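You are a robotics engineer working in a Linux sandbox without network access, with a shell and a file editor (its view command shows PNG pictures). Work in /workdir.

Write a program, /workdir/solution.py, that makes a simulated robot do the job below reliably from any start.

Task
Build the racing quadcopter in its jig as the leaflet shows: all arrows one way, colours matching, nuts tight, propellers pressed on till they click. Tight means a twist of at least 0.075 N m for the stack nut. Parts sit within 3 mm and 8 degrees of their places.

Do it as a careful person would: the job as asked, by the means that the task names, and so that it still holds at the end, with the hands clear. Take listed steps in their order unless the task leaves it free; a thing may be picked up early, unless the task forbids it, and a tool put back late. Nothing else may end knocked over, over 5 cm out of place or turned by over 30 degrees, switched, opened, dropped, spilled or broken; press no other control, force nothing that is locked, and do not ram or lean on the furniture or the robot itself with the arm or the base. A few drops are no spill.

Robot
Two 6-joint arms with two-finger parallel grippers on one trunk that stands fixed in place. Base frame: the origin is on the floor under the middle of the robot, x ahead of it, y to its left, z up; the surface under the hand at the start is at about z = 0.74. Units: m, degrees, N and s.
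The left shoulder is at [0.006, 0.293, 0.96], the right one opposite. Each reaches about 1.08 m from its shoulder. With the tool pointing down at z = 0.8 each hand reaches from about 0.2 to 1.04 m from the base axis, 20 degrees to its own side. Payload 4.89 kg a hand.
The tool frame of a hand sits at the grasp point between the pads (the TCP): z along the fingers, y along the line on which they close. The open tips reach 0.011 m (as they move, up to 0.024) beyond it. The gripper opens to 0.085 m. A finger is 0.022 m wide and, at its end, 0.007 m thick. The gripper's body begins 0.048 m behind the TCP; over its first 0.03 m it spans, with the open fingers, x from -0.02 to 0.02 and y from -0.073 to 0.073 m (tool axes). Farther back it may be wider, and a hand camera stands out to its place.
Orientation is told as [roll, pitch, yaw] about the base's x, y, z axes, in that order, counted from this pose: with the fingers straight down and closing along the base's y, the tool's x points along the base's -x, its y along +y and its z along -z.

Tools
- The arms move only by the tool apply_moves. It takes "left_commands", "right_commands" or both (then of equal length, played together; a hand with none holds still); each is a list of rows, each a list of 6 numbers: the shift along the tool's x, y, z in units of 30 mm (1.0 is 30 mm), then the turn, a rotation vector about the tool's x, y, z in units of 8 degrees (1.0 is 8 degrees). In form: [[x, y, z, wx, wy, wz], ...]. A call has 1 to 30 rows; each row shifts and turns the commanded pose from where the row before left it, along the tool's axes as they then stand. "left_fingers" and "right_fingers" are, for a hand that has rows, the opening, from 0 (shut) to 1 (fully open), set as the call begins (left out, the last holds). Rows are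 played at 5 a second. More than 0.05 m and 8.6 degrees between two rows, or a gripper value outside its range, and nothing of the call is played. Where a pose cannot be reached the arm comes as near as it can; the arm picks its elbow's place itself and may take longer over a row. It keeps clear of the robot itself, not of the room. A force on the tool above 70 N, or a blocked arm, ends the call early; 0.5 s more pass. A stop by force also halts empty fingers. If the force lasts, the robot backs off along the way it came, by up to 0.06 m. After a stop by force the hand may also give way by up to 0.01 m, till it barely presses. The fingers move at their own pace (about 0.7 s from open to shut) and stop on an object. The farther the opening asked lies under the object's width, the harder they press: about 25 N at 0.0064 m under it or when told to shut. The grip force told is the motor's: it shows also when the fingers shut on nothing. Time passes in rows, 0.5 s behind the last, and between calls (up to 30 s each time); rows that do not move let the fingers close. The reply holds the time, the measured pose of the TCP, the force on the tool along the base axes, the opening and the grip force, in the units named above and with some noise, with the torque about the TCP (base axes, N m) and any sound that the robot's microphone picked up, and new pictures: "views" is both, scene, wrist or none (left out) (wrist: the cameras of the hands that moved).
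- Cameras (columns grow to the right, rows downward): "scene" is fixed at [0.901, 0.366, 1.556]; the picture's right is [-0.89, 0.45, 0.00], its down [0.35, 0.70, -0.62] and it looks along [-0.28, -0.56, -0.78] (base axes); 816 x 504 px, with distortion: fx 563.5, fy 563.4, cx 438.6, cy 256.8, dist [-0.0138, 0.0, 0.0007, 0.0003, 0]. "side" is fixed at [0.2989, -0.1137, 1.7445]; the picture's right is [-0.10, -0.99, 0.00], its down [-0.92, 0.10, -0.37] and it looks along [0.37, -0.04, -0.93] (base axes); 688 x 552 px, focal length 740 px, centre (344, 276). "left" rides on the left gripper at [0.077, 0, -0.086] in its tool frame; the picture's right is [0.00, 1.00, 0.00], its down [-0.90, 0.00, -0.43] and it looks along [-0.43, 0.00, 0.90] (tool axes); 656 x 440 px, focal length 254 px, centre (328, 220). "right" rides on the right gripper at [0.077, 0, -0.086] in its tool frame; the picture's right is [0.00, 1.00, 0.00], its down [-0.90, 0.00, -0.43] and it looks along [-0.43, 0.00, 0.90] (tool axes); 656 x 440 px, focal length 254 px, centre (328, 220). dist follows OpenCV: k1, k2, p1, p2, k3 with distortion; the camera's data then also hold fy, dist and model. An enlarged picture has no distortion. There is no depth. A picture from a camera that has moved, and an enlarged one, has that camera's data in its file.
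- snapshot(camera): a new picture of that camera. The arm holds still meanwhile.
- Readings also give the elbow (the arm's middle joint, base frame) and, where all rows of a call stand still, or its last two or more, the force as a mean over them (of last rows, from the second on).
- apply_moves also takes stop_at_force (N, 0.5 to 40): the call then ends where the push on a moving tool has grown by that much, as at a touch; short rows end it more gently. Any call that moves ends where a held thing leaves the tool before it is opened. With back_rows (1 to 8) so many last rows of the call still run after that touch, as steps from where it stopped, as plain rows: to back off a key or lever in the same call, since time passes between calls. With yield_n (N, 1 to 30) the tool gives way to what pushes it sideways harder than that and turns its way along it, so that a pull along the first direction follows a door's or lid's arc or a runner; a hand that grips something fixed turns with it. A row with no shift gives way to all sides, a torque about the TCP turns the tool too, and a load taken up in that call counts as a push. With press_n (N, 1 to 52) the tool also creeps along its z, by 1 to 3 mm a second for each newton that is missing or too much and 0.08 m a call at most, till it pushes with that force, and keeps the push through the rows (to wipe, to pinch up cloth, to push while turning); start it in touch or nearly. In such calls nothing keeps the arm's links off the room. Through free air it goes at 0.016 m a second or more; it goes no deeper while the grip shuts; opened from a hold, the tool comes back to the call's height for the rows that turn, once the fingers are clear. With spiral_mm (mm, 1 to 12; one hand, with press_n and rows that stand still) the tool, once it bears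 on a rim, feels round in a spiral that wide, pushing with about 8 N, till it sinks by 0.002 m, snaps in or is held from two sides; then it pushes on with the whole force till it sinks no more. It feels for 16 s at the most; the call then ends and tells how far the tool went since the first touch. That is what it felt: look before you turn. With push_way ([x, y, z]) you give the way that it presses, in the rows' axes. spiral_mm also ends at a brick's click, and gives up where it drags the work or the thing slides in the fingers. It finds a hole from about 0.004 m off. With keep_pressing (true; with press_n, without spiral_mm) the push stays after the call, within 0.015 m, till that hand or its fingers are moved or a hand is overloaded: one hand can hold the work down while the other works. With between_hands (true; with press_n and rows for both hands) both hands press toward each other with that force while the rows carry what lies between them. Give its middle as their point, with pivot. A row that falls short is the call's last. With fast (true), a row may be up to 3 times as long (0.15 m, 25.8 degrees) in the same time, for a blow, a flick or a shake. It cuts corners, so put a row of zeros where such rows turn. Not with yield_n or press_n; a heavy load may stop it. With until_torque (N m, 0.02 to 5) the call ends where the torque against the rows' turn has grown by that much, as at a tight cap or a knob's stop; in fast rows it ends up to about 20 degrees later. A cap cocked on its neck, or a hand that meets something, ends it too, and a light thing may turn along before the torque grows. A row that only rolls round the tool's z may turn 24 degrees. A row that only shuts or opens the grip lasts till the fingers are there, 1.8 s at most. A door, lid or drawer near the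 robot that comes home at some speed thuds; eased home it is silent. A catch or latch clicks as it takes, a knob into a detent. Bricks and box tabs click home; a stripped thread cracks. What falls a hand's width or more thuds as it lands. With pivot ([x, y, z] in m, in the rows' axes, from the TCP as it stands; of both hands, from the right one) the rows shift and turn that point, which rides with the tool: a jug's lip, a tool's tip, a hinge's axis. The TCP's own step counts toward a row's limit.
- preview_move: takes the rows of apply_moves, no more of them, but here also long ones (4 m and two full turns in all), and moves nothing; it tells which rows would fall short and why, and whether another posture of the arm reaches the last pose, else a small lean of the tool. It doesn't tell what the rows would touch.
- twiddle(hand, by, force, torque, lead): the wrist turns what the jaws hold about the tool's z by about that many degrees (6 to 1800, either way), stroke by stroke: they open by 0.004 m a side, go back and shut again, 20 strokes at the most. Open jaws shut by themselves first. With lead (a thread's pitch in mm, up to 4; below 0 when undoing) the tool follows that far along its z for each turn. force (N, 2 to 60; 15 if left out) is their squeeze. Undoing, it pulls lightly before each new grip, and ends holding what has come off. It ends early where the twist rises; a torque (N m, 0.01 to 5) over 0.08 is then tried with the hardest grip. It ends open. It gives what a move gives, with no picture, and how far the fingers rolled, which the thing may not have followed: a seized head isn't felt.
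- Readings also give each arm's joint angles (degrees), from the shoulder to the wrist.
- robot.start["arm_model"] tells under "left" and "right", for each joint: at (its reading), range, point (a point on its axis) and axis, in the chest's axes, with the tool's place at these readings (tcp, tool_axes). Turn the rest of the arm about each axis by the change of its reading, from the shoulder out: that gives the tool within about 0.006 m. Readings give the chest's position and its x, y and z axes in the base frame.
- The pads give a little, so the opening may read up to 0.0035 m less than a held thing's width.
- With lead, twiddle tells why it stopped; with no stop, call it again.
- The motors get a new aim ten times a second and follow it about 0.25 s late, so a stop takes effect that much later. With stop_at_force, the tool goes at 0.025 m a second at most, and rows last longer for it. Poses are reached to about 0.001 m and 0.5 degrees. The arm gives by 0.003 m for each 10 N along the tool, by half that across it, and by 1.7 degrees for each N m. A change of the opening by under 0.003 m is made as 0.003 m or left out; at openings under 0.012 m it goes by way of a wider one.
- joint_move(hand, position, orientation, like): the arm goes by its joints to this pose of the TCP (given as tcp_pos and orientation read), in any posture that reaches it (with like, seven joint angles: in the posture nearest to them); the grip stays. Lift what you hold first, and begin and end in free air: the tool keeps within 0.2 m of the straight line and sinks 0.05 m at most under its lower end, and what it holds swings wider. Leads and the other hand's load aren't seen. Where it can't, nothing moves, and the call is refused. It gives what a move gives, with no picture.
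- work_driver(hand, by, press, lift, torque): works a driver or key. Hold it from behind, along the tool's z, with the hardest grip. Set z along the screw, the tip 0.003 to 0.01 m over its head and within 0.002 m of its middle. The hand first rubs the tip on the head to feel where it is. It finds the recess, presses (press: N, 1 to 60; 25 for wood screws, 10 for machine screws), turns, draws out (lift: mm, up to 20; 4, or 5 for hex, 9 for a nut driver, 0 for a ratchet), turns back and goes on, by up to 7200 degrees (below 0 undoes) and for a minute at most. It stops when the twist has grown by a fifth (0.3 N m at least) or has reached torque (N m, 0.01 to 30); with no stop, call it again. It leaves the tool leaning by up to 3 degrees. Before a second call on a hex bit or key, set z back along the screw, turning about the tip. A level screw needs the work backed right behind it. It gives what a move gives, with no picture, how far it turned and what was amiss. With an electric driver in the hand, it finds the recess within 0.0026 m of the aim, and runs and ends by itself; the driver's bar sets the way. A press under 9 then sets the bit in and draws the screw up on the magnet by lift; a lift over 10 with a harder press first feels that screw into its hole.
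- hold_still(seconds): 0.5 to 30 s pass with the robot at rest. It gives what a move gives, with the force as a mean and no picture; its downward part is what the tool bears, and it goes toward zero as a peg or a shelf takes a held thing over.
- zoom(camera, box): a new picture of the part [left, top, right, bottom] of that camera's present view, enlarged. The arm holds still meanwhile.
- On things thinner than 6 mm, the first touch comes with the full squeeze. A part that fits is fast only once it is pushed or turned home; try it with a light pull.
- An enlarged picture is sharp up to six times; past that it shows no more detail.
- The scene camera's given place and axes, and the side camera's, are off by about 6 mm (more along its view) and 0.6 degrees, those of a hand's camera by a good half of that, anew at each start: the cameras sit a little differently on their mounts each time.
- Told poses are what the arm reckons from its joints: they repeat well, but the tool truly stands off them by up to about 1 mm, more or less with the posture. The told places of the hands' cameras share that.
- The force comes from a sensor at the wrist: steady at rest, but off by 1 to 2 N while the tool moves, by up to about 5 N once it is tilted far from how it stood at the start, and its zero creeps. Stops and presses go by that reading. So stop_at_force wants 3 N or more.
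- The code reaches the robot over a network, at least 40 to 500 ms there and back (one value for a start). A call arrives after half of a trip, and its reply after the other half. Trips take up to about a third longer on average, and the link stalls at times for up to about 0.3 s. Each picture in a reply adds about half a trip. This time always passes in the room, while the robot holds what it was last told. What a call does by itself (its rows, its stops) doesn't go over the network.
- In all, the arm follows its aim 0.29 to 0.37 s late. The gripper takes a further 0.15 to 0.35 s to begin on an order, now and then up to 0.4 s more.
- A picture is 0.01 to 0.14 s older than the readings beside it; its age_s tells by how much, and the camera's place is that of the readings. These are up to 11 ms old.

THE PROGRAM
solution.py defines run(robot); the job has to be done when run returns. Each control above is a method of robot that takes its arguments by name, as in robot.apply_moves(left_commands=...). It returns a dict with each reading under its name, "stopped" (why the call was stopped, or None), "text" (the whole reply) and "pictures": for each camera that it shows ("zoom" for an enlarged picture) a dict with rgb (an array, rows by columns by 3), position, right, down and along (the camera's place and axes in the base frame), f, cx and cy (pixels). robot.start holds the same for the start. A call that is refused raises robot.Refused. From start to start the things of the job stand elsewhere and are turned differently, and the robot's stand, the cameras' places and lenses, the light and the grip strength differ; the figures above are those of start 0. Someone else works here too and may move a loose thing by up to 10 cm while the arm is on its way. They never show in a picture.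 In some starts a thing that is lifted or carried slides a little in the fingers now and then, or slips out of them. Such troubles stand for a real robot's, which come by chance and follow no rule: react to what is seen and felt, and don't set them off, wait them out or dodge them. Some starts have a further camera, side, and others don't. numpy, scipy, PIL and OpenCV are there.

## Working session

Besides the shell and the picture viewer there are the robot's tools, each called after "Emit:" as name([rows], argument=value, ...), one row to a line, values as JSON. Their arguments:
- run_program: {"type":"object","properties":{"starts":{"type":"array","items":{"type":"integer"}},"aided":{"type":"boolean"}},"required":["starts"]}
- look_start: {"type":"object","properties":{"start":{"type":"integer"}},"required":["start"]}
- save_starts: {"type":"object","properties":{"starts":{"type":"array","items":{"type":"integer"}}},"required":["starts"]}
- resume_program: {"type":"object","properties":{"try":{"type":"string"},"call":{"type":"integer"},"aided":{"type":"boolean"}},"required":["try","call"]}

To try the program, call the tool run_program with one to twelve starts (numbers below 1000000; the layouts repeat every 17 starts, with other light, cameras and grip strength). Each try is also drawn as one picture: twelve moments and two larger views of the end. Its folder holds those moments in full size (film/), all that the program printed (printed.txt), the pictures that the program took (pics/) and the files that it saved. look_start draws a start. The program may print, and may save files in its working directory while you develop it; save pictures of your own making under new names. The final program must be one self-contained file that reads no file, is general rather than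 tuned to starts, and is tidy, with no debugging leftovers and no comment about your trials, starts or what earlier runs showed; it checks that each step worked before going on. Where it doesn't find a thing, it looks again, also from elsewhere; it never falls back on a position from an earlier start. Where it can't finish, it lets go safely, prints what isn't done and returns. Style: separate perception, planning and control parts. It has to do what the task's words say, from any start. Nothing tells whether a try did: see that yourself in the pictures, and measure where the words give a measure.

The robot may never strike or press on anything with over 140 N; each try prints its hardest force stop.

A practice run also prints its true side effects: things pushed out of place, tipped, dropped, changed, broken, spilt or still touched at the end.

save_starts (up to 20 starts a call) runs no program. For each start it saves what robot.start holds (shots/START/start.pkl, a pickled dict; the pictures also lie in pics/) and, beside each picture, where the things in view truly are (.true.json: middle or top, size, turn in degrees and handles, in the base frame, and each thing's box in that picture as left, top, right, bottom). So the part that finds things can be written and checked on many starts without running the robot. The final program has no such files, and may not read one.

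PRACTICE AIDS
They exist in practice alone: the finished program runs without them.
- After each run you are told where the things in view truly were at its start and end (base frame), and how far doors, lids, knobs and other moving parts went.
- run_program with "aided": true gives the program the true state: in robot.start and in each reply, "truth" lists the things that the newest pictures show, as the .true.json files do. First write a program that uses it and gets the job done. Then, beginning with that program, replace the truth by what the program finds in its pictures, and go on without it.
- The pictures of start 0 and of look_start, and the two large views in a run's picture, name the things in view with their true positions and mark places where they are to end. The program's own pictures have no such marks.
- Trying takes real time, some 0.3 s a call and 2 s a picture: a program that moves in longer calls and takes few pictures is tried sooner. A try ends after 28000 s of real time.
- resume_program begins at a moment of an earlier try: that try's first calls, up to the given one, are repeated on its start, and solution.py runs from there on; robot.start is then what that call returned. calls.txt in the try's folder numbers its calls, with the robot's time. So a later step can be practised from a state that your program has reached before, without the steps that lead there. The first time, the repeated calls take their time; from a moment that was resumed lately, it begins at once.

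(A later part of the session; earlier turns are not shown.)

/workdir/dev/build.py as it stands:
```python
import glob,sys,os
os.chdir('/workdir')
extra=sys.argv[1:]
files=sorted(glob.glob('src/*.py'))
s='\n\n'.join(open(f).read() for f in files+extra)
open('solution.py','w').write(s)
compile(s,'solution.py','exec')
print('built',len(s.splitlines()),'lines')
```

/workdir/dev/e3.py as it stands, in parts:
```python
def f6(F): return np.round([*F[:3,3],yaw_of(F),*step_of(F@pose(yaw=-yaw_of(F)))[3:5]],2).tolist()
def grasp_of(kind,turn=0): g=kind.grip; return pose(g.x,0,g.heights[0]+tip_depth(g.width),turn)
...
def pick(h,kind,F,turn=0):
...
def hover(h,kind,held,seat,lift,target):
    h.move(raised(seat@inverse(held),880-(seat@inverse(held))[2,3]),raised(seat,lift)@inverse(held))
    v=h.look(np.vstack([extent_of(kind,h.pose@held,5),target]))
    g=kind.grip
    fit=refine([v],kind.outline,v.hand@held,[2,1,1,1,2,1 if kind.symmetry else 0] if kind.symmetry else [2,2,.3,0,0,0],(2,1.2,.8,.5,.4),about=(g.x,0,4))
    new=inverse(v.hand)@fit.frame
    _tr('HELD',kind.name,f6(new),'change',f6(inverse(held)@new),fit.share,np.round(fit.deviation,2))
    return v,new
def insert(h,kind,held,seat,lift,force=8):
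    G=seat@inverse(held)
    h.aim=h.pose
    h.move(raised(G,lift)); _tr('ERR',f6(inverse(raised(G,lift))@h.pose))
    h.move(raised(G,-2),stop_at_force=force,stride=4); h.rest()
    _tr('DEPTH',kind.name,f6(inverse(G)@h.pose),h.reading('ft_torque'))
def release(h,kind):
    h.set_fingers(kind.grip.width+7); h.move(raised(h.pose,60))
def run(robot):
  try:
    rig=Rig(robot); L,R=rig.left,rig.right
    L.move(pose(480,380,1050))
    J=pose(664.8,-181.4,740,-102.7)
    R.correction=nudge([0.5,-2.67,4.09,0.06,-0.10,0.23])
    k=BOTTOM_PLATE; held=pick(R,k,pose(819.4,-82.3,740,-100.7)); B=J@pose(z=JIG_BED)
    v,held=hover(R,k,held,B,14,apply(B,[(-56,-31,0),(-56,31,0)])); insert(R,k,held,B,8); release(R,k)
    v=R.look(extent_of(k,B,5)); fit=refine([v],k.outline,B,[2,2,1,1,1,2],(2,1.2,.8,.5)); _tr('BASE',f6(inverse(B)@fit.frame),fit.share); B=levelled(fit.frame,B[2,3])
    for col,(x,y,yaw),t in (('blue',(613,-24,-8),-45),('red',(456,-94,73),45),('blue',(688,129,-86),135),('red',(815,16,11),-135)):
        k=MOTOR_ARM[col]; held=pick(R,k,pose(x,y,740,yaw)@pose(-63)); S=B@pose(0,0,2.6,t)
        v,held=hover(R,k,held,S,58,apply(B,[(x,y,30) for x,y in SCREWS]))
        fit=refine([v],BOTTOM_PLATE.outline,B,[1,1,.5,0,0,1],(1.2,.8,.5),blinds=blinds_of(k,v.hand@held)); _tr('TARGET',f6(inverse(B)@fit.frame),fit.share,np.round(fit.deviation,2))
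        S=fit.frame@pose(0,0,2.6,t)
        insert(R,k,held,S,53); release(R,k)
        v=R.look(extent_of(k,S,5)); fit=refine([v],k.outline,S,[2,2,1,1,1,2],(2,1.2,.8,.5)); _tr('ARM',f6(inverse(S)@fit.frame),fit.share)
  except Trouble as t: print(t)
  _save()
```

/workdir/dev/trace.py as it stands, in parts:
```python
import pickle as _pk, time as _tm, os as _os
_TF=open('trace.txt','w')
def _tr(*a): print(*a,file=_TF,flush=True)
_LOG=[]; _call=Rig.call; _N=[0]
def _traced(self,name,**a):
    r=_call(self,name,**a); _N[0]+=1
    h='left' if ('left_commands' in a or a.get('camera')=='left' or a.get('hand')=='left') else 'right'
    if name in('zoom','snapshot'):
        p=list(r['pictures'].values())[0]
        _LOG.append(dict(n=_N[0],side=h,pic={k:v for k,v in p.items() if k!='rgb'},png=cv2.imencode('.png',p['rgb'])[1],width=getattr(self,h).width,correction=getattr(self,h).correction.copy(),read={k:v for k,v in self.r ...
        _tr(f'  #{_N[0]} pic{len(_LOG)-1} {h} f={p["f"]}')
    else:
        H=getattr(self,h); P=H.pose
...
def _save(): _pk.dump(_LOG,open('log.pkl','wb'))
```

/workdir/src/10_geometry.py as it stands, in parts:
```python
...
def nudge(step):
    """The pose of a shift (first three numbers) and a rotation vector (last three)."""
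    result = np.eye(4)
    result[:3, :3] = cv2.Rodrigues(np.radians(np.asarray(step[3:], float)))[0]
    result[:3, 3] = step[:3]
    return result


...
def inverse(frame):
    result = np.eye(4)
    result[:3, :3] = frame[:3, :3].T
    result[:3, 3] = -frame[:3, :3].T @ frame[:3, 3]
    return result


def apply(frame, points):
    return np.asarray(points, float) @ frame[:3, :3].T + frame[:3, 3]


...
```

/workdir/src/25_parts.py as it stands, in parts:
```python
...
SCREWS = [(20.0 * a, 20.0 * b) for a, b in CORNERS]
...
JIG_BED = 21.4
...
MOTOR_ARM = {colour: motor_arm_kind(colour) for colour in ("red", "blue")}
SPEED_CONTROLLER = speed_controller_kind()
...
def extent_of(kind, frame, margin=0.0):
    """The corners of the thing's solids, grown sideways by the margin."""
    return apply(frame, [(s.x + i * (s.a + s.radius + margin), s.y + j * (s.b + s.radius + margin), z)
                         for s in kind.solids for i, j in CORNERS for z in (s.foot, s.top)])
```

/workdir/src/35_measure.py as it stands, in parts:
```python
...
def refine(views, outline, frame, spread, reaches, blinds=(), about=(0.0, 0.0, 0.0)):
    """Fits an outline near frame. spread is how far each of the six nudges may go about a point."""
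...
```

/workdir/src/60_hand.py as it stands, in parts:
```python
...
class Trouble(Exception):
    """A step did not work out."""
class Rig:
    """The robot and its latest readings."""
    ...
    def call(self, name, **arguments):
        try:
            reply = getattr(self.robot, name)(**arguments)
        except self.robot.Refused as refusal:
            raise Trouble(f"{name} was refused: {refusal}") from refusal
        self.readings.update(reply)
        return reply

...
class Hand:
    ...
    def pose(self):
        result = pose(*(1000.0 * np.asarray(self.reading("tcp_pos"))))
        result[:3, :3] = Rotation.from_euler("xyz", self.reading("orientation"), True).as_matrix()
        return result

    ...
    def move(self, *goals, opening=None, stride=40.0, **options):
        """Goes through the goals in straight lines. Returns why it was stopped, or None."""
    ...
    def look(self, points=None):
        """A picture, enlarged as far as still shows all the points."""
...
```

```bash
cd /workdir; cat runs/007_start0/trace.txt | grep -v "pic" | cut -c1-200
```

```text
  #1 t=2.6 apply l 9  p=[480.0, 379.2, 1050.0] o=[-0.1, -0.1, 0.1] F=[0.1, -0.3, -0.3] w=85.2 g=0.1
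  #2 t=6.3 apply r 15 {'right_fingers': 0.412} p=[812.3, -120.8, 828.7] o=[0.1, -0.1, -100.8] F=[0.1, 0.6, 0.0] w=34.8 g=0.0
PICK bottom plate [818.95, -82.54, 740.0, -100.73, 0.0, 0.0] 0.8441558441558441
  #4 t=7.6 apply r 2  p=[811.0, -121.2, 788.7] o=[0.1, -0.1, -100.8] F=[-0.7, 0.9, 1.0] w=34.8 g=0.1
  #5 t=9.0 apply r 3 {'stop_at_force': 6} p=[811.2, -120.8, 773.7] o=[0.1, -0.1, -100.8] F=[-0.4, 0.6, 1.2] w=34.8 g=0.1
  #6 t=11.5 apply r 4 {'right_fingers': 0.0} p=[811.2, -120.8, 773.7] o=[0.1, -0.1, -100.8] F=[-0.6, 0.6, 1.4] w=20.7 g=24.7
  #7 t=13.1 apply r 4  p=[811.3, -120.8, 781.6] o=[0.1, -0.1, -100.8] F=[-0.2, 1.4, -0.6] w=20.7 g=24.9
  #8 t=14.1 hold_ r 0 {'seconds': 0.5} p=[811.4, -120.8, 781.4] o=[0.1, -0.1, -100.8] F=[0.0, 1.0, -0.4] w=20.7 g=24.4
  #9 t=15.5 apply r 3  p=[811.7, -121.0, 870.3] o=[-0.2, 0.1, -100.8] F=[-0.1, 0.5, -0.8] w=20.7 g=24.2
  #10 t=17.6 apply r 7  p=[655.5, -219.5, 809.1] o=[0.1, -0.2, -102.8] F=[-0.5, 0.7, 0.1] w=20.7 g=24.8
HELD bottom plate [-38.96, -0.04, -33.86, -0.22, -0.14, -0.35] change [0.13, -0.42, -0.22, -0.28, -0.05, -0.45] 0.8011363636363636 [0.03 0.04 0.08 0.07 0.08 0.05]
  #12 t=18.7 apply r 1  p=[656.2, -219.8, 802.9] o=[0.2, 0.6, -102.4] F=[-0.1, 0.7, 0.2] w=20.7 g=24.7
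ERR [0.19, -0.05, -0.12, 0.08, 0.05, 0.25]
  #13 t=20.2 apply r 3 {'stop_at_force': 8} p=[656.5, -219.8, 795.7] o=[0.2, 0.5, -102.4] F=[-0.6, 0.5, 1.5] w=20.7 g=25.2 stopped in row 3 (right hand): the force on the tool changed by as much as wa
  #14 t=21.3 hold_ r 0 {'seconds': 0.5} p=[656.5, -219.8, 795.8] o=[0.2, 0.6, -102.5] F=[-1.3, 0.3, 0.7] w=20.7 g=25.1
DEPTH bottom plate [0.12, 0.24, 0.78, -0.02, 0.06, 0.25] [-0.09, -0.15, 0.01]
  #15 t=23.2 apply r 4 {'right_fingers': 0.329} p=[656.5, -219.8, 795.8] o=[0.2, 0.6, -102.5] F=[-0.8, 0.6, 1.0] w=27.9 g=0.0
  #16 t=24.4 apply r 2  p=[656.5, -220.0, 855.6] o=[0.3, 0.6, -102.5] F=[0.4, 0.5, 0.0] w=27.9 g=0.0
BASE [0.29, 0.46, 0.28, 0.07, 0.11, -0.49] 0.8180112570356473
  #18 t=25.5 apply r 1  p=[656.2, -219.7, 869.7] o=[0.2, 0.5, -102.4] F=[0.0, 1.1, 0.4] w=27.9 g=0.0
  #19 t=29.0 apply r 14 {'right_fingers': 0.318} p=[627.8, -26.0, 821.0] o=[0.1, 0.1, -7.9] F=[0.1, 0.0, 1.0] w=27.9 g=0.1
PICK blue motor arm [550.24, -15.56, 740.0, -7.88, 0.0, 0.0] 0.9863636363636363
  #21 t=30.3 apply r 2  p=[627.6, -26.8, 780.1] o=[0.0, 0.1, -7.9] F=[-0.4, 0.2, 0.6] w=27.9 g=0.0
  #22 t=31.9 apply r 4 {'stop_at_force': 6} p=[627.6, -26.5, 764.8] o=[0.0, 0.1, -7.9] F=[-1.4, 0.0, 0.7] w=27.9 g=0.0
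  #23 t=33.8 apply r 4 {'right_fingers': 0.0} p=[627.6, -26.4, 764.7] o=[0.0, 0.1, -7.9] F=[-1.2, -0.2, 0.7] w=14.7 g=25.1
  #24 t=35.4 apply r 4  p=[627.4, -26.5, 772.9] o=[0.0, 0.1, -7.9] F=[0.3, -0.2, 0.1] w=14.7 g=25.7
  #25 t=36.4 hold_ r 0 {'seconds': 0.5} p=[627.5, -26.4, 772.9] o=[0.0, 0.1, -7.9] F=[0.4, -0.4, -0.3] w=14.7 g=24.2
  #26 t=37.8 apply r 3  p=[627.3, -26.6, 869.3] o=[0.0, 0.1, -7.9] F=[0.1, 0.9, -0.4] w=14.7 g=25.3
  #27 t=42.3 apply r 19  p=[599.0, -224.1, 847.1] o=[0.1, 0.2, -147.4] F=[-0.1, 0.0, 0.4] w=14.7 g=24.5
HELD blue motor arm [-78.02, -0.12, -24.6, 0.02, -0.24, 0.11] change [0.05, -0.23, 0.24, -0.0, -0.24, 0.21] 0.8980582524271845 [0.13 0.09 0.19 0.46 0.25 0.11]
TARGET [-0.34, 0.11, 0.72, 0.2, 0.0, 0.0] 0.8605341246290801 [0.05 0.04 0.23 0.   0.   0.06]
  #29 t=43.4 apply r 1  p=[599.5, -223.2, 842.9] o=[0.4, -0.2, -147.4] F=[-0.5, -0.1, 0.2] w=14.7 g=24.5
ERR [-0.01, -0.29, 0.43, 0.05, 0.16, -0.09]
  #30 t=47.0 apply r 14 {'stop_at_force': 8} p=[599.8, -223.2, 789.6] o=[0.3, -0.1, -147.4] F=[-0.8, -0.4, 5.0] w=14.7 g=25.3
  #31 t=48.0 hold_ r 0 {'seconds': 0.5} p=[599.8, -223.2, 789.6] o=[0.3, -0.1, -147.4] F=[-1.1, -0.2, 4.9] w=14.7 g=24.2
DEPTH blue motor arm [-0.26, -0.13, 0.13, 0.05, 0.06, 0.01] [0.05, -0.08, 0.01]
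  #32 t=50.4 apply r 4 {'right_fingers': 0.259} p=[599.8, -223.2, 789.6] o=[0.4, -0.1, -147.4] F=[0.1, 0.3, 0.9] w=21.9 g=0.2
  #33 t=51.5 apply r 2  p=[599.7, -223.2, 849.7] o=[0.4, -0.1, -147.4] F=[-0.4, -0.1, 0.0] w=21.9 g=0.0
ARM [-0.24, -0.11, 0.03, 0.02, 0.12, 0.21] 0.9306930693069307
  #35 t=52.6 apply r 1  p=[599.9, -223.4, 870.4] o=[0.4, -0.1, -147.4] F=[-0.1, 0.1, -0.6] w=21.9 g=0.1
  #36 t=59.4 apply r 30 {'right_fingers': 0.318} p=[460.9, -79.1, 821.8] o=[0.1, 0.1, 72.8] F=[-0.4, 0.0, 0.5] w=27.3 g=0.0
PICK red motor arm [436.88, -154.78, 740.0, 72.54, 0.0, 0.0] 0.9702970297029703
  #38 t=60.6 apply r 2  p=[460.7, -80.5, 780.2] o=[0.1, 0.1, 72.8] F=[-0.1, 0.5, 0.8] w=27.3 g=0.1
  #39 t=62.0 apply r 3 {'stop_at_force': 6} p=[460.4, -80.4, 765.8] o=[0.1, 0.1, 72.3] F=[0.3, 0.0, 0.3] w=27.3 g=0.2
  #40 t=63.9 apply r 4 {'right_fingers': 0.0} p=[460.3, -80.4, 765.8] o=[0.1, 0.1, 72.3] F=[0.0, -0.3, 0.7] w=15.3 g=25.2
  #41 t=65.5 apply r 4  p=[460.3, -80.7, 773.5] o=[0.1, 0.1, 72.3] F=[0.0, -0.6, -0.7] w=15.3 g=24.7
  #42 t=66.5 hold_ r 0 {'seconds': 0.5} p=[460.3, -80.7, 773.4] o=[0.1, 0.1, 72.3] F=[-0.2, -0.3, -0.7] w=15.3 g=24.6
  #43 t=67.9 apply r 3  p=[460.4, -80.5, 869.5] o=[0.1, 0.1, 72.3] F=[-0.6, 0.2, -0.5] w=15.3 g=25.0
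  #44 t=71.9 apply r 18  p=[683.5, -230.7, 880.0] o=[0.4, 0.0, -45.0] F=[-0.8, -0.2, 0.1] w=0.0 g=20.0 stopped in row 17 (right hand): the held thing left the tool; the commanded pose is now the measu
HELD red motor arm [-78.54, 0.47, -25.03, -0.13, -0.12, 0.4] change [-0.61, 0.82, 0.91, -0.36, -0.02, 0.5] 0.2692307692307692 [0.24 0.2  0.83 1.   1.41 0.24]
TARGET [-0.06, -0.51, -0.14, -0.12, 0.0, 0.0] 0.5755813953488372 [0.07 0.07 0.27 0.   0.   0.1 ]
  #46 t=73.2 apply r 2  p=[705.8, -247.2, 843.2] o=[-0.2, -0.1, -57.4] F=[0.0, 0.4, 1.0] w=0.0 g=19.2
ERR [-0.96, 0.12, 0.77, 0.22, -0.32, 0.3]
  #47 t=76.5 apply r 14 {'stop_at_force': 8} p=[706.3, -247.5, 801.2] o=[0.0, -0.1, -57.3] F=[-0.4, 0.6, 1.7] w=0.0 g=19.9 stopped in row 14 (right hand): the force on the tool changed by as much as w
  #48 t=77.5 hold_ r 0 {'seconds': 0.5} p=[706.3, -247.5, 801.1] o=[0.0, -0.2, -57.3] F=[-0.4, 0.2, 0.5] w=0.0 g=19.0
DEPTH red motor arm [-0.36, 0.4, 11.67, 0.32, -0.12, 0.2] [-0.03, -0.06, 0.0]
  #49 t=79.5 apply r 4 {'right_fingers': 0.259} p=[705.7, -247.4, 801.3] o=[0.0, -0.2, -57.3] F=[-0.1, 0.0, 1.0] w=21.9 g=0.4
  #50 t=80.7 apply r 2  p=[704.7, -247.0, 860.5] o=[0.0, -0.2, -57.3] F=[-0.3, 0.1, -0.5] w=21.9 g=0.0
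ARM [0.2, -0.29, -0.4, 0.11, -0.05, 0.42] 0.14356435643564355
  #52 t=81.7 apply r 1  p=[704.8, -246.8, 870.1] o=[0.0, -0.2, -57.3] F=[0.0, 0.1, -0.1] w=21.9 g=0.1
  #53 t=84.9 apply r 12 {'right_fingers': 0.318} p=[688.7, 114.4, 820.1] o=[0.2, 0.0, -86.2] F=[-0.5, 0.4, 1.0] w=26.7 g=0.0
PICK blue motor arm [684.45, 192.98, 740.0, -86.24, 0.0, 0.0] 0.9557522123893806
  #55 t=85.9 apply r 1  p=[689.1, 115.2, 780.0] o=[0.0, -0.1, -86.2] F=[-0.1, 0.4, 0.8] w=26.7 g=0.1
  #56 t=87.3 apply r 3 {'stop_at_force': 6} p=[689.2, 115.2, 765.6] o=[0.0, -0.1, -86.2] F=[-0.5, 0.3, 1.0] w=26.7 g=0.1
  #57 t=89.5 apply r 4 {'right_fingers': 0.0} p=[689.2, 115.2, 765.5] o=[0.0, -0.1, -86.2] F=[-0.4, 0.0, 0.5] w=14.7 g=24.8
  #58 t=91.0 apply r 4  p=[689.1, 115.1, 773.0] o=[0.0, -0.1, -86.2] F=[-0.5, 0.1, -0.5] w=14.7 g=25.1
  #59 t=92.1 hold_ r 0 {'seconds': 0.5} p=[689.1, 115.1, 773.0] o=[0.0, -0.1, -86.2] F=[-0.3, 0.3, -0.4] w=14.7 g=24.8
  #60 t=93.4 apply r 3  p=[689.2, 115.2, 870.0] o=[0.0, -0.1, -86.2] F=[-0.1, 0.8, -1.1] w=14.7 g=25.2
  #61 t=97.4 apply r 16  p=[732.4, -140.7, 848.7] o=[-0.1, 0.2, 32.6] F=[-0.1, 1.0, 0.2] w=14.7 g=24.3
HELD blue motor arm [-77.84, -0.06, -25.03, -0.0, 0.23, 0.31] change [0.13, -0.48, 0.33, 0.04, 0.23, 0.21] 0.883495145631068 [0.15 0.1  0.2  0.51 0.26 0.12]
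TARGET [0.46, -0.16, 0.23, -0.42, 0.0, 0.0] 0.8545454545454545 [0.05 0.05 0.32 0.   0.   0.07]
  #63 t=98.5 apply r 1  p=[730.5, -141.0, 842.0] o=[-0.2, -0.5, 32.1] F=[-0.1, 0.3, -0.3] w=14.7 g=24.4
ERR [-0.27, 0.09, -0.69, 0.15, 0.04, -0.19]
  #64 t=102.0 apply r 14 {'stop_at_force': 8} p=[731.1, -140.1, 790.4] o=[-0.2, -0.4, 32.1] F=[-2.0, -0.2, 6.9] w=14.7 g=24.8
  #65 t=103.1 hold_ r 0 {'seconds': 0.5} p=[731.2, -140.0, 790.4] o=[-0.2, -0.4, 32.1] F=[-1.7, 0.1, 7.2] w=14.7 g=25.7
DEPTH blue motor arm [0.86, 0.56, 0.71, 0.15, 0.03, -0.09] [-0.11, 0.09, 0.0]
  #66 t=105.4 apply r 4 {'right_fingers': 0.259} p=[731.2, -140.0, 790.5] o=[-0.2, -0.4, 32.1] F=[-0.4, 0.7, 0.7] w=21.9 g=0.1
  #67 t=106.6 apply r 2  p=[731.0, -139.8, 850.0] o=[-0.2, -0.5, 32.1] F=[-0.1, 0.2, -0.1] w=21.9 g=0.1
ARM [0.67, 0.44, 0.32, 0.14, -0.09, -0.09] 0.9377777777777778
  #69 t=107.7 apply r 1  p=[731.0, -139.8, 869.4] o=[-0.2, -0.5, 32.1] F=[-0.6, 0.3, -0.8] w=21.9 g=0.0
  #70 t=109.8 apply r 7 {'right_fingers': 0.318} p=[829.7, 19.1, 820.8] o=[0.1, -0.3, 11.1] F=[-0.2, 0.2, 0.3] w=27.3 g=0.1
PICK red motor arm [752.68, 3.98, 740.0, 10.86, 0.0, 0.0] 0.9455445544554455
  #72 t=111.1 apply r 2  p=[829.7, 18.3, 781.0] o=[0.1, 0.3, 10.6] F=[-0.6, 0.4, 0.4] w=27.3 g=0.0
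  #73 t=112.5 apply r 3 {'stop_at_force': 6} p=[829.4, 18.3, 766.1] o=[0.1, 0.3, 10.6] F=[-0.4, 0.8, 0.7] w=27.3 g=0.0
  #74 t=114.4 apply r 4 {'right_fingers': 0.0} p=[829.7, 19.1, 766.0] o=[0.1, 0.3, 10.6] F=[-0.8, 0.1, 0.7] w=14.7 g=24.4
  #75 t=116.0 apply r 4  p=[830.0, 19.4, 773.8] o=[0.1, 0.3, 10.6] F=[0.3, 0.6, 0.2] w=14.7 g=24.6
  #76 t=117.0 hold_ r 0 {'seconds': 0.5} p=[829.9, 19.3, 773.7] o=[0.1, 0.3, 10.6] F=[0.3, 0.4, 0.3] w=14.7 g=25.3
  #77 t=118.4 apply r 3  p=[829.5, 18.7, 870.3] o=[0.1, 0.3, 10.6] F=[0.1, 0.9, -0.7] w=14.7 g=24.4
  #78 t=122.1 apply r 15  p=[622.7, -114.7, 849.2] o=[0.2, 0.1, 121.9] F=[-0.3, -0.2, -0.1] w=14.7 g=25.0
HELD red motor arm [-78.29, -0.04, -26.05, -0.05, 0.11, 0.03] change [0.07, 0.69, 0.36, -0.31, 0.21, 0.33] 0.9077669902912622 [0.11 0.1  0.17 0.49 0.24 0.11]
TARGET [-0.31, 0.19, 0.35, -0.41, 0.0, 0.0] 0.7674418604651163 [0.06 0.04 0.28 0.   0.   0.06]
  #80 t=123.2 apply r 1  p=[624.0, -115.6, 843.0] o=[0.2, 0.1, 121.9] F=[0.4, -0.2, 0.4] w=14.7 g=24.5
ERR [-0.41, 0.1, -0.44, -0.11, 0.31, 0.13]
  #81 t=126.8 apply r 14 {'stop_at_force': 8} p=[624.3, -115.5, 790.7] o=[0.1, 0.1, 121.9] F=[-1.6, -0.7, 6.8] w=14.7 g=24.7
  #82 t=127.8 hold_ r 0 {'seconds': 0.5} p=[624.3, -115.5, 790.7] o=[0.1, 0.1, 121.9] F=[-1.4, -0.6, 6.7] w=14.7 g=24.8
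DEPTH red motor arm [-0.48, -0.21, 0.26, -0.11, 0.21, 0.13] [0.0, 0.06, -0.02]
  #83 t=130.2 apply r 4 {'right_fingers': 0.259} p=[624.3, -115.5, 790.8] o=[0.1, 0.1, 121.9] F=[0.4, -0.2, 0.5] w=21.9 g=0.1
  #84 t=131.3 apply r 2  p=[624.1, -115.4, 850.3] o=[0.1, 0.1, 121.9] F=[0.1, -0.4, 0.9] w=21.9 g=0.1
ARM [-0.37, -0.21, 0.16, -0.14, -0.03, 0.05] 0.9257425742574258
```

View /workdir/runs/007_start0/film.png

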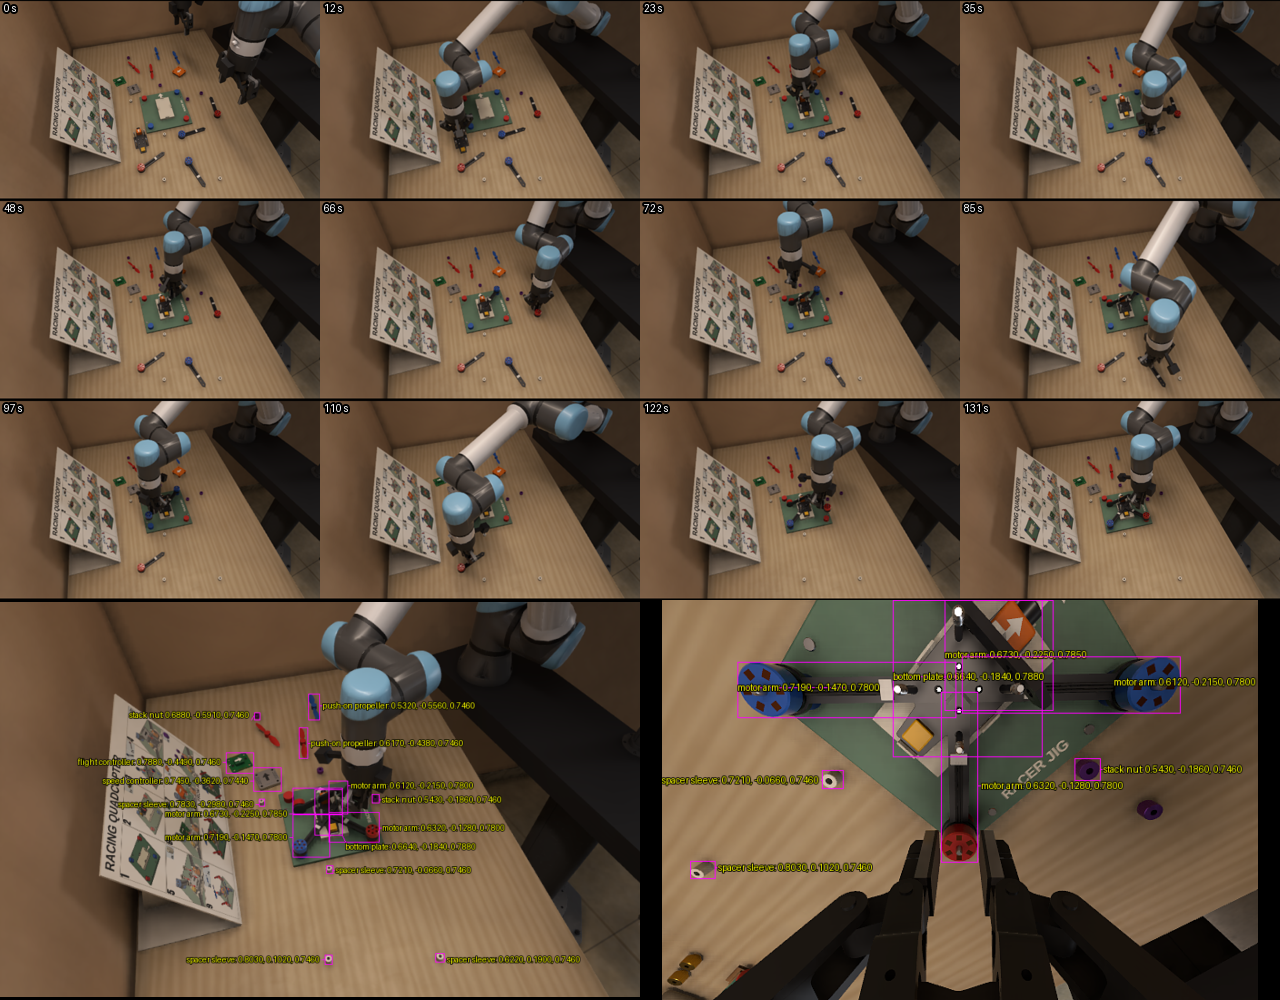

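```bash
cd /workdir
python3 - <<'EOF'
s=open('/workdir/dev/e3.py').read()
head=s[:s.index('def run(robot)')]
head=head.replace("    v=h.look(np.vstack","    if h.width<3: raise Trouble('dropped')\n    v=h.look(np.vstack")
open('/workdir/dev/ex.py','w').write(head+'''
import pickle
def start_rig(robot):
    s=pickle.load(open('/workdir/shots/0/start.pkl','rb')) if 'arm_model' not in robot.start else None
    if s: robot.start['arm_model']=s['arm_model']
    rig=Rig(robot); rig.right.correction=nudge([0.5,-2.67,4.09,0.06,-0.10,0.23]); return rig
def fit_on(R,k,F,S,B,lift,turn=0,force=8,tz=30):
    held=pick(R,k,F,turn)
    v,held=hover(R,k,held,S,lift+5,apply(B,[(x,y,tz) for x,y in SCREWS]))
    insert(R,k,held,S,lift,force); release(R,k)
    v=R.look(extent_of(k,S,15)); fit=refine([v],k.outline,S,[2,2,1,1,1,2] if k.symmetry else [2,2,1,0,0,0],(2,1.2,.8,.5)); _tr('SEAT',k.name,f6(inverse(S)@fit.frame),fit.share)
''')
EOF
cat > dev/e4.py <<'EOF'
def run(robot):
  try:
    print(list(robot.start.keys()))
    rig=start_rig(robot); L,R=rig.left,rig.right
    B=pose(664.8,-181.4,740+JIG_BED,-102.7)@pose(0.2,0.5,0,-0.5)
    for col,(x,y,yaw),t in (('red',(456,-94,73),45),('blue',(688,129,-86),135),('red',(815,16,11),-135)):
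        fit_on(R,MOTOR_ARM[col],pose(x,y,740,yaw)@pose(-63),B@pose(0,0,2.6,t),B,53)
    fit_on(R,SPEED_CONTROLLER,pose(745.4,-361.3,740,-91.3),B@pose(z=7.4),B,48,180)
  except Trouble as t: print(t)
  _save()
EOF
python3 dev/build.py dev/trace.py dev/ex.py dev/e4.py; sed -n 30,37p runs/007_start0/calls.txt | cut -c1-150
```

```text
built 811 lines
30 47.0 s apply_moves
31 48.0 s hold_still
32 50.4 s apply_moves
33 51.5 s apply_moves
34 51.6 s zoom
35 52.6 s apply_moves
36 59.4 s apply_moves
37 59.4 s zoom
```

Emit:
resume_program(try="007_start0", call=35)

```text
start 0: the program ran to its end; ended at 72 s after 9 calls; force stops 0; side effects: none; picture: runs/008_start0/film.png
truly, at the start (base frame, m): bottom plate middle [0.818, -0.085, 0.766], turned -101.0 degrees; motor arm middle [0.456, -0.094, 0.755], turned 73.0 degrees; spacer sleeve middle [0.622, 0.19, 0.746], turned -41.0 degrees; motor arm middle [0.688, 0.129, 0.755], turned -86.0 degrees; spacer sleeve middle [0.783, -0.298, 0.746], turned 159.0 degrees; motor arm middle [0.815, 0.016, 0.755], turned 11.0 degrees; spacer sleeve middle [0.721, -0.066, 0.746], turned -89.0 degrees; motor arm middle [0.613, -0.024, 0.755], turned -8.0 degrees; spacer sleeve middle [0.803, 0.102, 0.746], turned -28.0 degrees; speed controller middle [0.745, -0.362, 0.744], turned -91.0 degrees; flight controller middle [0.788, -0.449, 0.746], turned -178.0 degrees; top plate middle [0.493, -0.365, 0.747], turned 21.0 degrees; push-on propeller middle [0.617, -0.438, 0.746], turned 162.0 degrees; stack nut middle [0.688, -0.591, 0.746], turned -9.0 degrees; push-on propeller middle [0.532, -0.556, 0.746], turned 167.0 degrees; stack nut middle [0.543, -0.186, 0.746], turned -10.0 degrees
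truly, at the end (base frame, m): bottom plate middle [0.664, -0.184, 0.788], turned -103.0 degrees; motor arm middle [0.626, -0.236, 0.78], turned -33.0 degrees; spacer sleeve middle [0.622, 0.19, 0.746], turned -41.0 degrees; motor arm middle [0.688, 0.129, 0.755], turned -86.0 degrees; spacer sleeve middle [0.783, -0.298, 0.746], turned 159.0 degrees; motor arm middle [0.815, 0.016, 0.755], turned 11.0 degrees; spacer sleeve middle [0.721, -0.066, 0.746], turned -89.0 degrees; motor arm middle [0.611, -0.215, 0.78], turned -147.0 degrees; spacer sleeve middle [0.803, 0.102, 0.746], turned -28.0 degrees; speed controller middle [0.745, -0.362, 0.744], turned -91.0 degrees; flight controller middle [0.788, -0.449, 0.746], turned -178.0 degrees; top plate middle [0.493, -0.365, 0.747], turned 21.0 degrees; push-on propeller middle [0.617, -0.438, 0.746], turned 162.0 degrees; stack nut middle [0.688, -0.591, 0.746], turned -9.0 degrees; push-on propeller middle [0.532, -0.556, 0.746], turned 167.0 degrees; stack nut middle [0.543, -0.186, 0.746], turned -10.0 degrees
['stopped', 'text', 'time', 'left_tcp_pos', 'left_orientation', 'left_contact_force', 'left_ft_torque', 'left_grip_width', 'left_grasp_force', 'left_joint angles', 'left_elbow', 'right_tcp_pos', 'right_orientation', 'right_contact_force', 'right_ft_torque', 'right_grip_width', 'right_grasp_force', 'right_joint angles', 'right_elbow', "right joints allow a turn about the tool's z of", 'chest position', 'chest axes', 'pictures', 'arm_model']
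dropped
```

```bash
cd /workdir; cat runs/008_start0/trace.txt | grep -v "pic" | cut -c1-220
```

```text
  #1 t=59.4 apply r 30 {'right_fingers': 0.318} p=[460.7, -79.4, 821.5] o=[0.1, 0.0, 72.7] F=[-0.3, -0.1, 0.6] w=27.3 g=0.1
PICK red motor arm [436.96, -155.0, 740.0, 72.5, 0.0, 0.0] 0.9702970297029703
  #3 t=60.6 apply r 2  p=[459.9, -80.6, 780.3] o=[0.1, 0.0, 72.7] F=[0.1, 0.2, 0.4] w=27.3 g=0.2
  #4 t=62.0 apply r 3 {'stop_at_force': 6} p=[460.2, -80.0, 765.3] o=[0.1, 0.0, 72.7] F=[-0.3, -0.2, 0.3] w=27.3 g=0.1
  #5 t=64.0 apply r 4 {'right_fingers': 0.0} p=[459.9, -80.9, 765.0] o=[0.1, 0.0, 72.7] F=[-0.9, 0.5, 0.8] w=15.3 g=25.0
  #6 t=65.5 apply r 4  p=[459.9, -80.5, 773.2] o=[0.1, 0.1, 72.7] F=[0.1, -0.8, -0.6] w=15.3 g=25.3
  #7 t=66.6 hold_ r 0 {'seconds': 0.5} p=[460.0, -80.5, 773.2] o=[0.1, 0.1, 72.7] F=[-0.2, -0.9, -0.7] w=15.3 g=24.3
  #8 t=67.9 apply r 3  p=[460.2, -80.5, 870.1] o=[0.1, 0.0, 72.7] F=[-0.4, 0.3, -0.3] w=15.3 g=24.5
  #9 t=72.1 apply r 18  p=[703.1, -244.9, 879.7] o=[0.0, -0.1, -55.9] F=[-0.7, 1.5, 0.3] w=0.0 g=19.6 stopped in row 17 (right hand): the held thing left the tool; the commanded pose is now the measured one
```

```bash
cd /workdir; cat > dev/e5.py <<'EOF'
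def run(robot):
  try:
    rig=start_rig(robot); L,R=rig.left,rig.right
    k=MOTOR_ARM['red']; held=inverse(grasp_of(k))
    for i in range(4):
        v=R.look(extent_of(k,R.pose@held,5))
        fit=refine([v],k.outline,v.hand@held,[2,1,1,1,2,1],(2,1.2,.8,.5,.4),about=(78,0,4)); _tr('HELD',f6(inverse(v.hand)@fit.frame),fit.share)
        rig.call('hold_still',seconds=2.0)
    for i in range(1,7):
        R.move(pose(460+40*i,-80-27*i,880,72.7-21.6*i))
        if R.width<3: break
        v=R.look(extent_of(k,R.pose@held,5))
        fit=refine([v],k.outline,v.hand@held,[2,1,1,1,2,1],(2,1.2,.8,.5,.4),about=(78,0,4)); _tr('HELD',f6(inverse(v.hand)@fit.frame),fit.share)
  except Trouble as t: print(t)
  _save()
EOF
python3 dev/build.py dev/trace.py dev/ex.py dev/e5.py; tail -4 runs/008_start0/calls.txt | cut -c1-150
```

```text
built 816 lines
41 65.5 s apply_moves
42 66.6 s hold_still
43 67.9 s apply_moves
44 72.1 s apply_moves
```

Emit:
resume_program(try="007_start0", call=43)

```text
start 0: the program ran to its end; ended at 87 s after 20 calls; force stops 0; side effects: racer arm0 is still touched; picture: runs/009_start0/film.png
truly, at the start (base frame, m): bottom plate middle [0.818, -0.085, 0.766], turned -101.0 degrees; motor arm middle [0.456, -0.094, 0.755], turned 73.0 degrees; spacer sleeve middle [0.622, 0.19, 0.746], turned -41.0 degrees; motor arm middle [0.688, 0.129, 0.755], turned -86.0 degrees; spacer sleeve middle [0.783, -0.298, 0.746], turned 159.0 degrees; motor arm middle [0.815, 0.016, 0.755], turned 11.0 degrees; spacer sleeve middle [0.721, -0.066, 0.746], turned -89.0 degrees; motor arm middle [0.613, -0.024, 0.755], turned -8.0 degrees; spacer sleeve middle [0.803, 0.102, 0.746], turned -28.0 degrees; speed controller middle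 [0.745, -0.362, 0.744], turned -91.0 degrees; flight controller middle [0.788, -0.449, 0.746], turned -178.0 degrees; top plate middle [0.493, -0.365, 0.747], turned 21.0 degrees; push-on propeller middle [0.617, -0.438, 0.746], turned 162.0 degrees; stack nut middle [0.688, -0.591, 0.746], turned -9.0 degrees; push-on propeller middle [0.532, -0.556, 0.746], turned 167.0 degrees; stack nut middle [0.543, -0.186, 0.746], turned -10.0 degrees
truly, at the end (base frame, m): bottom plate middle [0.664, -0.184, 0.788], turned -102.0 degrees; motor arm middle [0.693, -0.229, 0.87], turned -57.0 degrees; spacer sleeve middle [0.622, 0.19, 0.746], turned -41.0 degrees; motor arm middle [0.688, 0.129, 0.755], turned -86.0 degrees; spacer sleeve middle [0.783, -0.298, 0.746], turned 159.0 degrees; motor arm middle [0.815, 0.016, 0.755], turned 11.0 degrees; spacer sleeve middle [0.721, -0.066, 0.746], turned -89.0 degrees; motor arm middle [0.612, -0.215, 0.78], turned -147.0 degrees; spacer sleeve middle [0.803, 0.102, 0.746], turned -28.0 degrees; speed controller middle [0.745, -0.362, 0.744], turned -91.0 degrees; flight controller middle [0.788, -0.449, 0.746], turned -178.0 degrees; top plate middle [0.493, -0.365, 0.747], turned 21.0 degrees; push-on propeller middle [0.617, -0.438, 0.746], turned 162.0 degrees; stack nut middle [0.688, -0.591, 0.746], turned -9.0 degrees; push-on propeller middle [0.532, -0.556, 0.746], turned 167.0 degrees; stack nut middle [0.543, -0.186, 0.746], turned -10.0 degrees
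```

```bash
cd /workdir; cat runs/009_start0/trace.txt | grep -v "pic" | cut -c1-220
```

```text
HELD [-78.03, -0.27, -26.14, 0.1, -0.29, -0.32] 0.8809523809523809
  #2 t=70.6 hold_ r 0 {'seconds': 2.0} p=[460.2, -80.5, 869.7] o=[0.1, 0.1, 72.3] F=[-0.5, 0.2, -0.7] w=14.7 g=24.8
HELD [-78.04, -0.22, -26.28, 0.08, -0.01, -0.39] 0.8495145631067961
  #4 t=73.2 hold_ r 0 {'seconds': 2.0} p=[460.2, -80.5, 869.7] o=[0.1, 0.1, 72.3] F=[-0.3, 0.8, -0.5] w=14.7 g=24.5
HELD [-78.01, -0.19, -26.19, 0.04, -0.15, -0.32] 0.8543689320388349
  #6 t=75.9 hold_ r 0 {'seconds': 2.0} p=[460.3, -80.5, 869.7] o=[0.1, 0.1, 72.3] F=[-0.2, 0.7, -0.6] w=14.7 g=25.0
HELD [-78.02, -0.15, -25.93, 0.0, -0.06, -0.18] 0.883495145631068
  #8 t=78.6 hold_ r 0 {'seconds': 2.0} p=[460.2, -80.5, 869.7] o=[0.1, 0.1, 72.3] F=[-0.3, 0.4, -0.4] w=14.7 g=24.4
  #9 t=80.0 apply r 3  p=[500.4, -106.9, 880.1] o=[-0.3, 0.0, 51.2] F=[-0.3, 0.3, 0.7] w=14.7 g=24.9
HELD [-78.04, -0.13, -26.18, 0.0, 0.07, -0.35] 0.8883495145631068
  #11 t=81.4 apply r 3  p=[540.7, -133.9, 879.8] o=[-0.1, 0.0, 29.7] F=[-1.0, 0.3, -0.1] w=14.7 g=24.6
HELD [-78.04, -0.13, -26.08, -0.02, -0.17, -0.33] 0.8689320388349514
  #13 t=82.9 apply r 3  p=[579.8, -160.8, 880.3] o=[0.0, 0.1, 8.1] F=[-0.6, -0.1, -0.8] w=14.7 g=24.5
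HELD [-78.1, -0.12, -25.27, 0.02, 0.04, 0.18] 0.8786407766990292
  #15 t=84.4 apply r 3  p=[620.0, -187.7, 880.6] o=[0.1, -0.3, -13.4] F=[-0.5, 0.1, -0.3] w=14.7 g=24.3
HELD [-78.14, -0.12, -24.95, -0.03, -0.11, 0.35] 0.8592233009708737
  #17 t=85.8 apply r 3  p=[660.3, -214.5, 880.4] o=[0.1, -0.3, -34.9] F=[-1.1, 0.6, -0.5] w=14.7 g=24.8
HELD [-77.91, -0.04, -25.55, -0.04, 0.13, 0.08] 0.8495145631067961
  #19 t=87.3 apply r 3  p=[700.9, -240.8, 881.0] o=[0.1, -0.1, -56.8] F=[-0.5, 0.3, 0.5] w=14.7 g=24.7
HELD [-77.85, -0.06, -25.77, -0.06, -0.1, -0.0] 0.8203883495145631
```

```bash
cd /workdir; cat > dev/e6.py <<'EOF'
def run(robot):
  try:
    rig=start_rig(robot); L,R=rig.left,rig.right
    B=pose(664.8,-181.4,740+JIG_BED,-102.7)@pose(0.2,0.5,0,-0.5)
    k=MOTOR_ARM['red']; held=inverse(grasp_of(k)); S=B@pose(0,0,2.6,45)
    v,held=hover(R,k,held,S,58,apply(B,[(x,y,30) for x,y in SCREWS])); insert(R,k,held,S,53); release(R,k)
    for col,(x,y,yaw),t in (('blue',(688,129,-86),135),('red',(815,16,11),-135)):
        fit_on(R,MOTOR_ARM[col],pose(x,y,740,yaw)@pose(-63),B@pose(0,0,2.6,t),B,53)
    fit_on(R,SPEED_CONTROLLER,pose(745.4,-361.3,740,-91.3),B@pose(z=7.4),B,48,0)
  except Trouble as t: print(t)
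  _save()
EOF
python3 dev/build.py dev/trace.py dev/ex.py dev/e6.py; tail -2 runs/009_start0/calls.txt | cut -c1-150
```

```text
built 812 lines
62 87.3 s apply_moves
63 87.4 s zoom
```

Emit:
resume_program(try="009_start0", call=63)

```text
start 0: the program ran to its end; ended at 88 s after 1 calls; force stops 0; side effects: none; picture: runs/010_start0/film.png
truly, at the start (base frame, m): bottom plate middle [0.818, -0.085, 0.766], turned -101.0 degrees; motor arm middle [0.456, -0.094, 0.755], turned 73.0 degrees; spacer sleeve middle [0.622, 0.19, 0.746], turned -41.0 degrees; motor arm middle [0.688, 0.129, 0.755], turned -86.0 degrees; spacer sleeve middle [0.783, -0.298, 0.746], turned 159.0 degrees; motor arm middle [0.815, 0.016, 0.755], turned 11.0 degrees; spacer sleeve middle [0.721, -0.066, 0.746], turned -89.0 degrees; motor arm middle [0.613, -0.024, 0.755], turned -8.0 degrees; spacer sleeve middle [0.803, 0.102, 0.746], turned -28.0 degrees; speed controller middle [0.745, -0.362, 0.744], turned -91.0 degrees; flight controller middle [0.788, -0.449, 0.746], turned -178.0 degrees; top plate middle [0.493, -0.365, 0.747], turned 21.0 degrees; push-on propeller middle [0.617, -0.438, 0.746], turned 162.0 degrees; stack nut middle [0.688, -0.591, 0.746], turned -9.0 degrees; push-on propeller middle [0.532, -0.556, 0.746], turned 167.0 degrees; stack nut middle [0.543, -0.186, 0.746], turned -10.0 degrees
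truly, at the end (base frame, m): bottom plate middle [0.664, -0.184, 0.788], turned -102.0 degrees; motor arm middle [0.559, -0.139, 0.764], turned 9.0 degrees; spacer sleeve middle [0.622, 0.19, 0.746], turned -41.0 degrees; motor arm middle [0.688, 0.129, 0.755], turned -86.0 degrees; spacer sleeve middle [0.783, -0.298, 0.746], turned 159.0 degrees; motor arm middle [0.815, 0.016, 0.755], turned 11.0 degrees; spacer sleeve middle [0.721, -0.066, 0.746], turned -89.0 degrees; motor arm middle [0.612, -0.215, 0.78], turned -147.0 degrees; spacer sleeve middle [0.803, 0.102, 0.746], turned -28.0 degrees; speed controller middle [0.745, -0.362, 0.744], turned -91.0 degrees; flight controller middle [0.788, -0.449, 0.746], turned -178.0 degrees; top plate middle [0.493, -0.365, 0.747], turned 21.0 degrees; push-on propeller middle [0.617, -0.438, 0.746], turned 162.0 degrees; stack nut middle [0.688, -0.591, 0.746], turned -9.0 degrees; push-on propeller middle [0.532, -0.556, 0.746], turned 167.0 degrees; stack nut middle [0.543, -0.186, 0.746], turned -10.0 degrees
dropped
```

```bash
cd /workdir; cat runs/010_start0/trace.txt | grep -E "^[A-Z]|stopped|hold" | cut -c1-220
```

```text
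(no output)
```

```bash
cd /workdir; cat runs/010_start0/trace.txt | cut -c1-260; grep -n "def call" -A8 solution.py | head -5
```

```text
  #1 t=88.2 apply r 4  p=[706.8, -248.7, 848.2] o=[0.1, -0.3, -58.2] F=[-0.4, 0.3, 0.1] w=0.0 g=19.5
638:    def call(self, name, **arguments):
639-        try:
640-            reply = getattr(self.robot, name)(**arguments)
641-        except self.robot.Refused as refusal:
642-            raise Trouble(f"{name} was refused: {refusal}") from refusal
```

View /workdir/runs/010_start0/film.png

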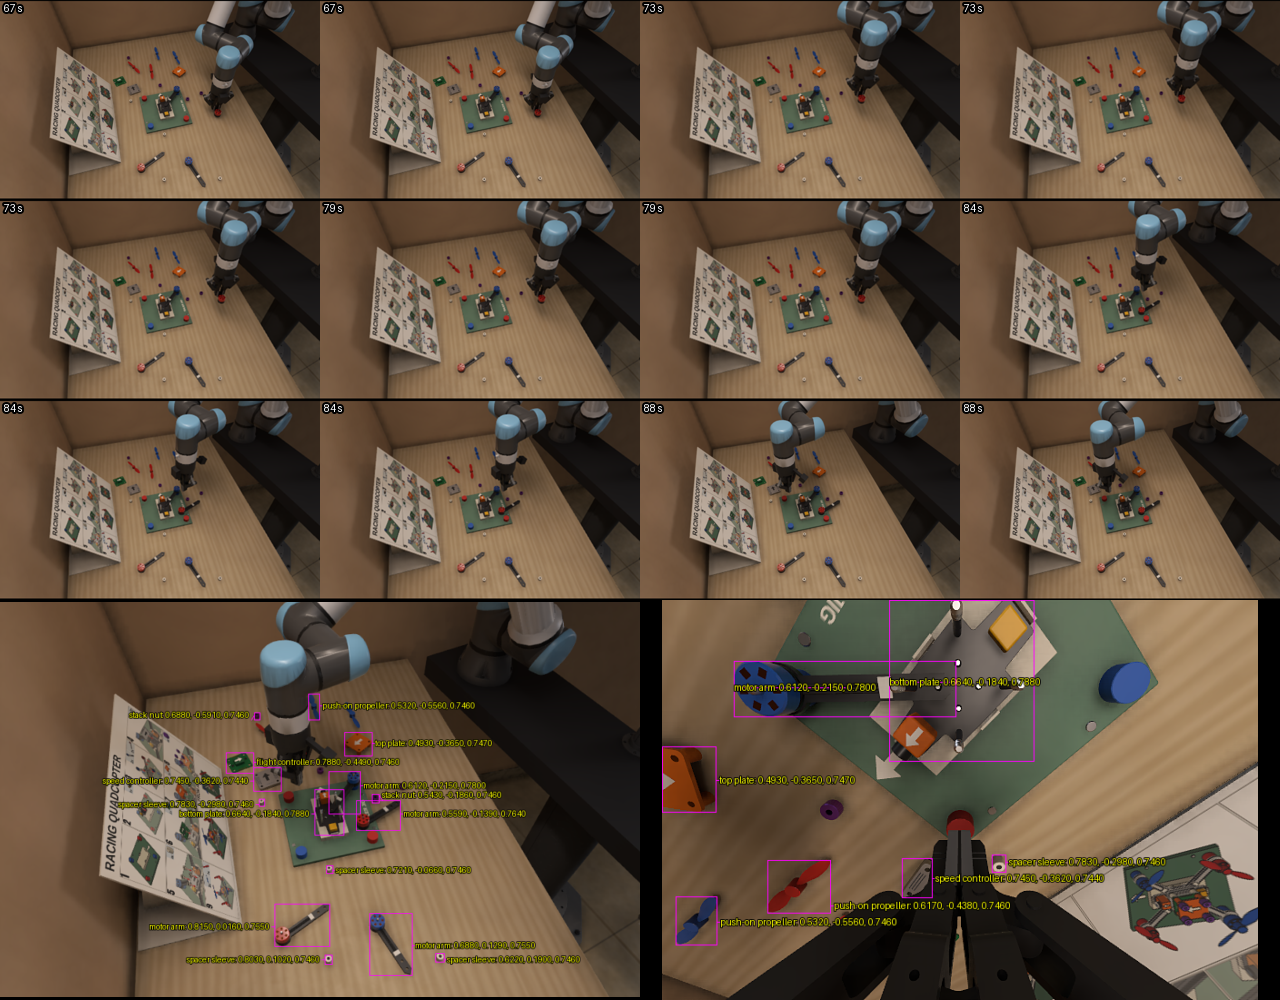

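```bash
cd /workdir; cat > dev/e6.py <<'EOF'
def run(robot):
  try:
    rig=start_rig(robot); L,R=rig.left,rig.right
    B=pose(664.8,-181.4,740+JIG_BED,-102.7)@pose(0.2,0.5,0,-0.5)
    for col,(x,y,z,yaw),t in (('red',(559,-139,749,9),45),('blue',(688,129,740,-86),135),('red',(815,16,740,11),-135)):
        fit_on(R,MOTOR_ARM[col],pose(x,y,z,yaw)@pose(-63),B@pose(0,0,2.6,t),B,53)
    fit_on(R,SPEED_CONTROLLER,pose(745.4,-361.3,740,-91.3),B@pose(z=7.4),B,48,0)
  except Trouble as t: print(t)
  _save()
EOF
python3 dev/build.py dev/trace.py dev/ex.py dev/e6.py
```

```text
built 810 lines
```

Emit:
resume_program(try="009_start0", call=63)

```text
start 0: the program ran to its end; ended at 188 s after 67 calls; force stops 0; side effects: none; picture: runs/011_start0/film.png
truly, at the start (base frame, m): bottom plate middle [0.818, -0.085, 0.766], turned -101.0 degrees; motor arm middle [0.456, -0.094, 0.755], turned 73.0 degrees; spacer sleeve middle [0.622, 0.19, 0.746], turned -41.0 degrees; motor arm middle [0.688, 0.129, 0.755], turned -86.0 degrees; spacer sleeve middle [0.783, -0.298, 0.746], turned 159.0 degrees; motor arm middle [0.815, 0.016, 0.755], turned 11.0 degrees; spacer sleeve middle [0.721, -0.066, 0.746], turned -89.0 degrees; motor arm middle [0.613, -0.024, 0.755], turned -8.0 degrees; spacer sleeve middle [0.803, 0.102, 0.746], turned -28.0 degrees; speed controller middle [0.745, -0.362, 0.744], turned -91.0 degrees; flight controller middle [0.788, -0.449, 0.746], turned -178.0 degrees; top plate middle [0.493, -0.365, 0.747], turned 21.0 degrees; push-on propeller middle [0.617, -0.438, 0.746], turned 162.0 degrees; stack nut middle [0.688, -0.591, 0.746], turned -9.0 degrees; push-on propeller middle [0.532, -0.556, 0.746], turned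 167.0 degrees; stack nut middle [0.543, -0.186, 0.746], turned -10.0 degrees
truly, at the end (base frame, m): bottom plate middle [0.664, -0.184, 0.788], turned -103.0 degrees; motor arm middle [0.699, -0.235, 0.78], turned -58.0 degrees; spacer sleeve middle [0.622, 0.19, 0.746], turned -41.0 degrees; motor arm middle [0.719, -0.148, 0.78], turned 32.0 degrees; spacer sleeve middle [0.783, -0.298, 0.746], turned 159.0 degrees; motor arm middle [0.632, -0.127, 0.78], turned 122.0 degrees; spacer sleeve middle [0.721, -0.066, 0.746], turned -89.0 degrees; motor arm middle [0.612, -0.215, 0.78], turned -147.0 degrees; spacer sleeve middle [0.803, 0.102, 0.746], turned -28.0 degrees; speed controller middle [0.665, -0.182, 0.774], turned -103.0 degrees; flight controller middle [0.788, -0.449, 0.746], turned -178.0 degrees; top plate middle [0.493, -0.365, 0.747], turned 21.0 degrees; push-on propeller middle [0.617, -0.438, 0.746], turned 162.0 degrees; stack nut middle [0.688, -0.591, 0.746], turned -9.0 degrees; stack nut middle [0.543, -0.186, 0.746], turned -10.0 degrees; push-on propeller middle [0.688, -0.509, 0.746], turned 11.0 degrees
```

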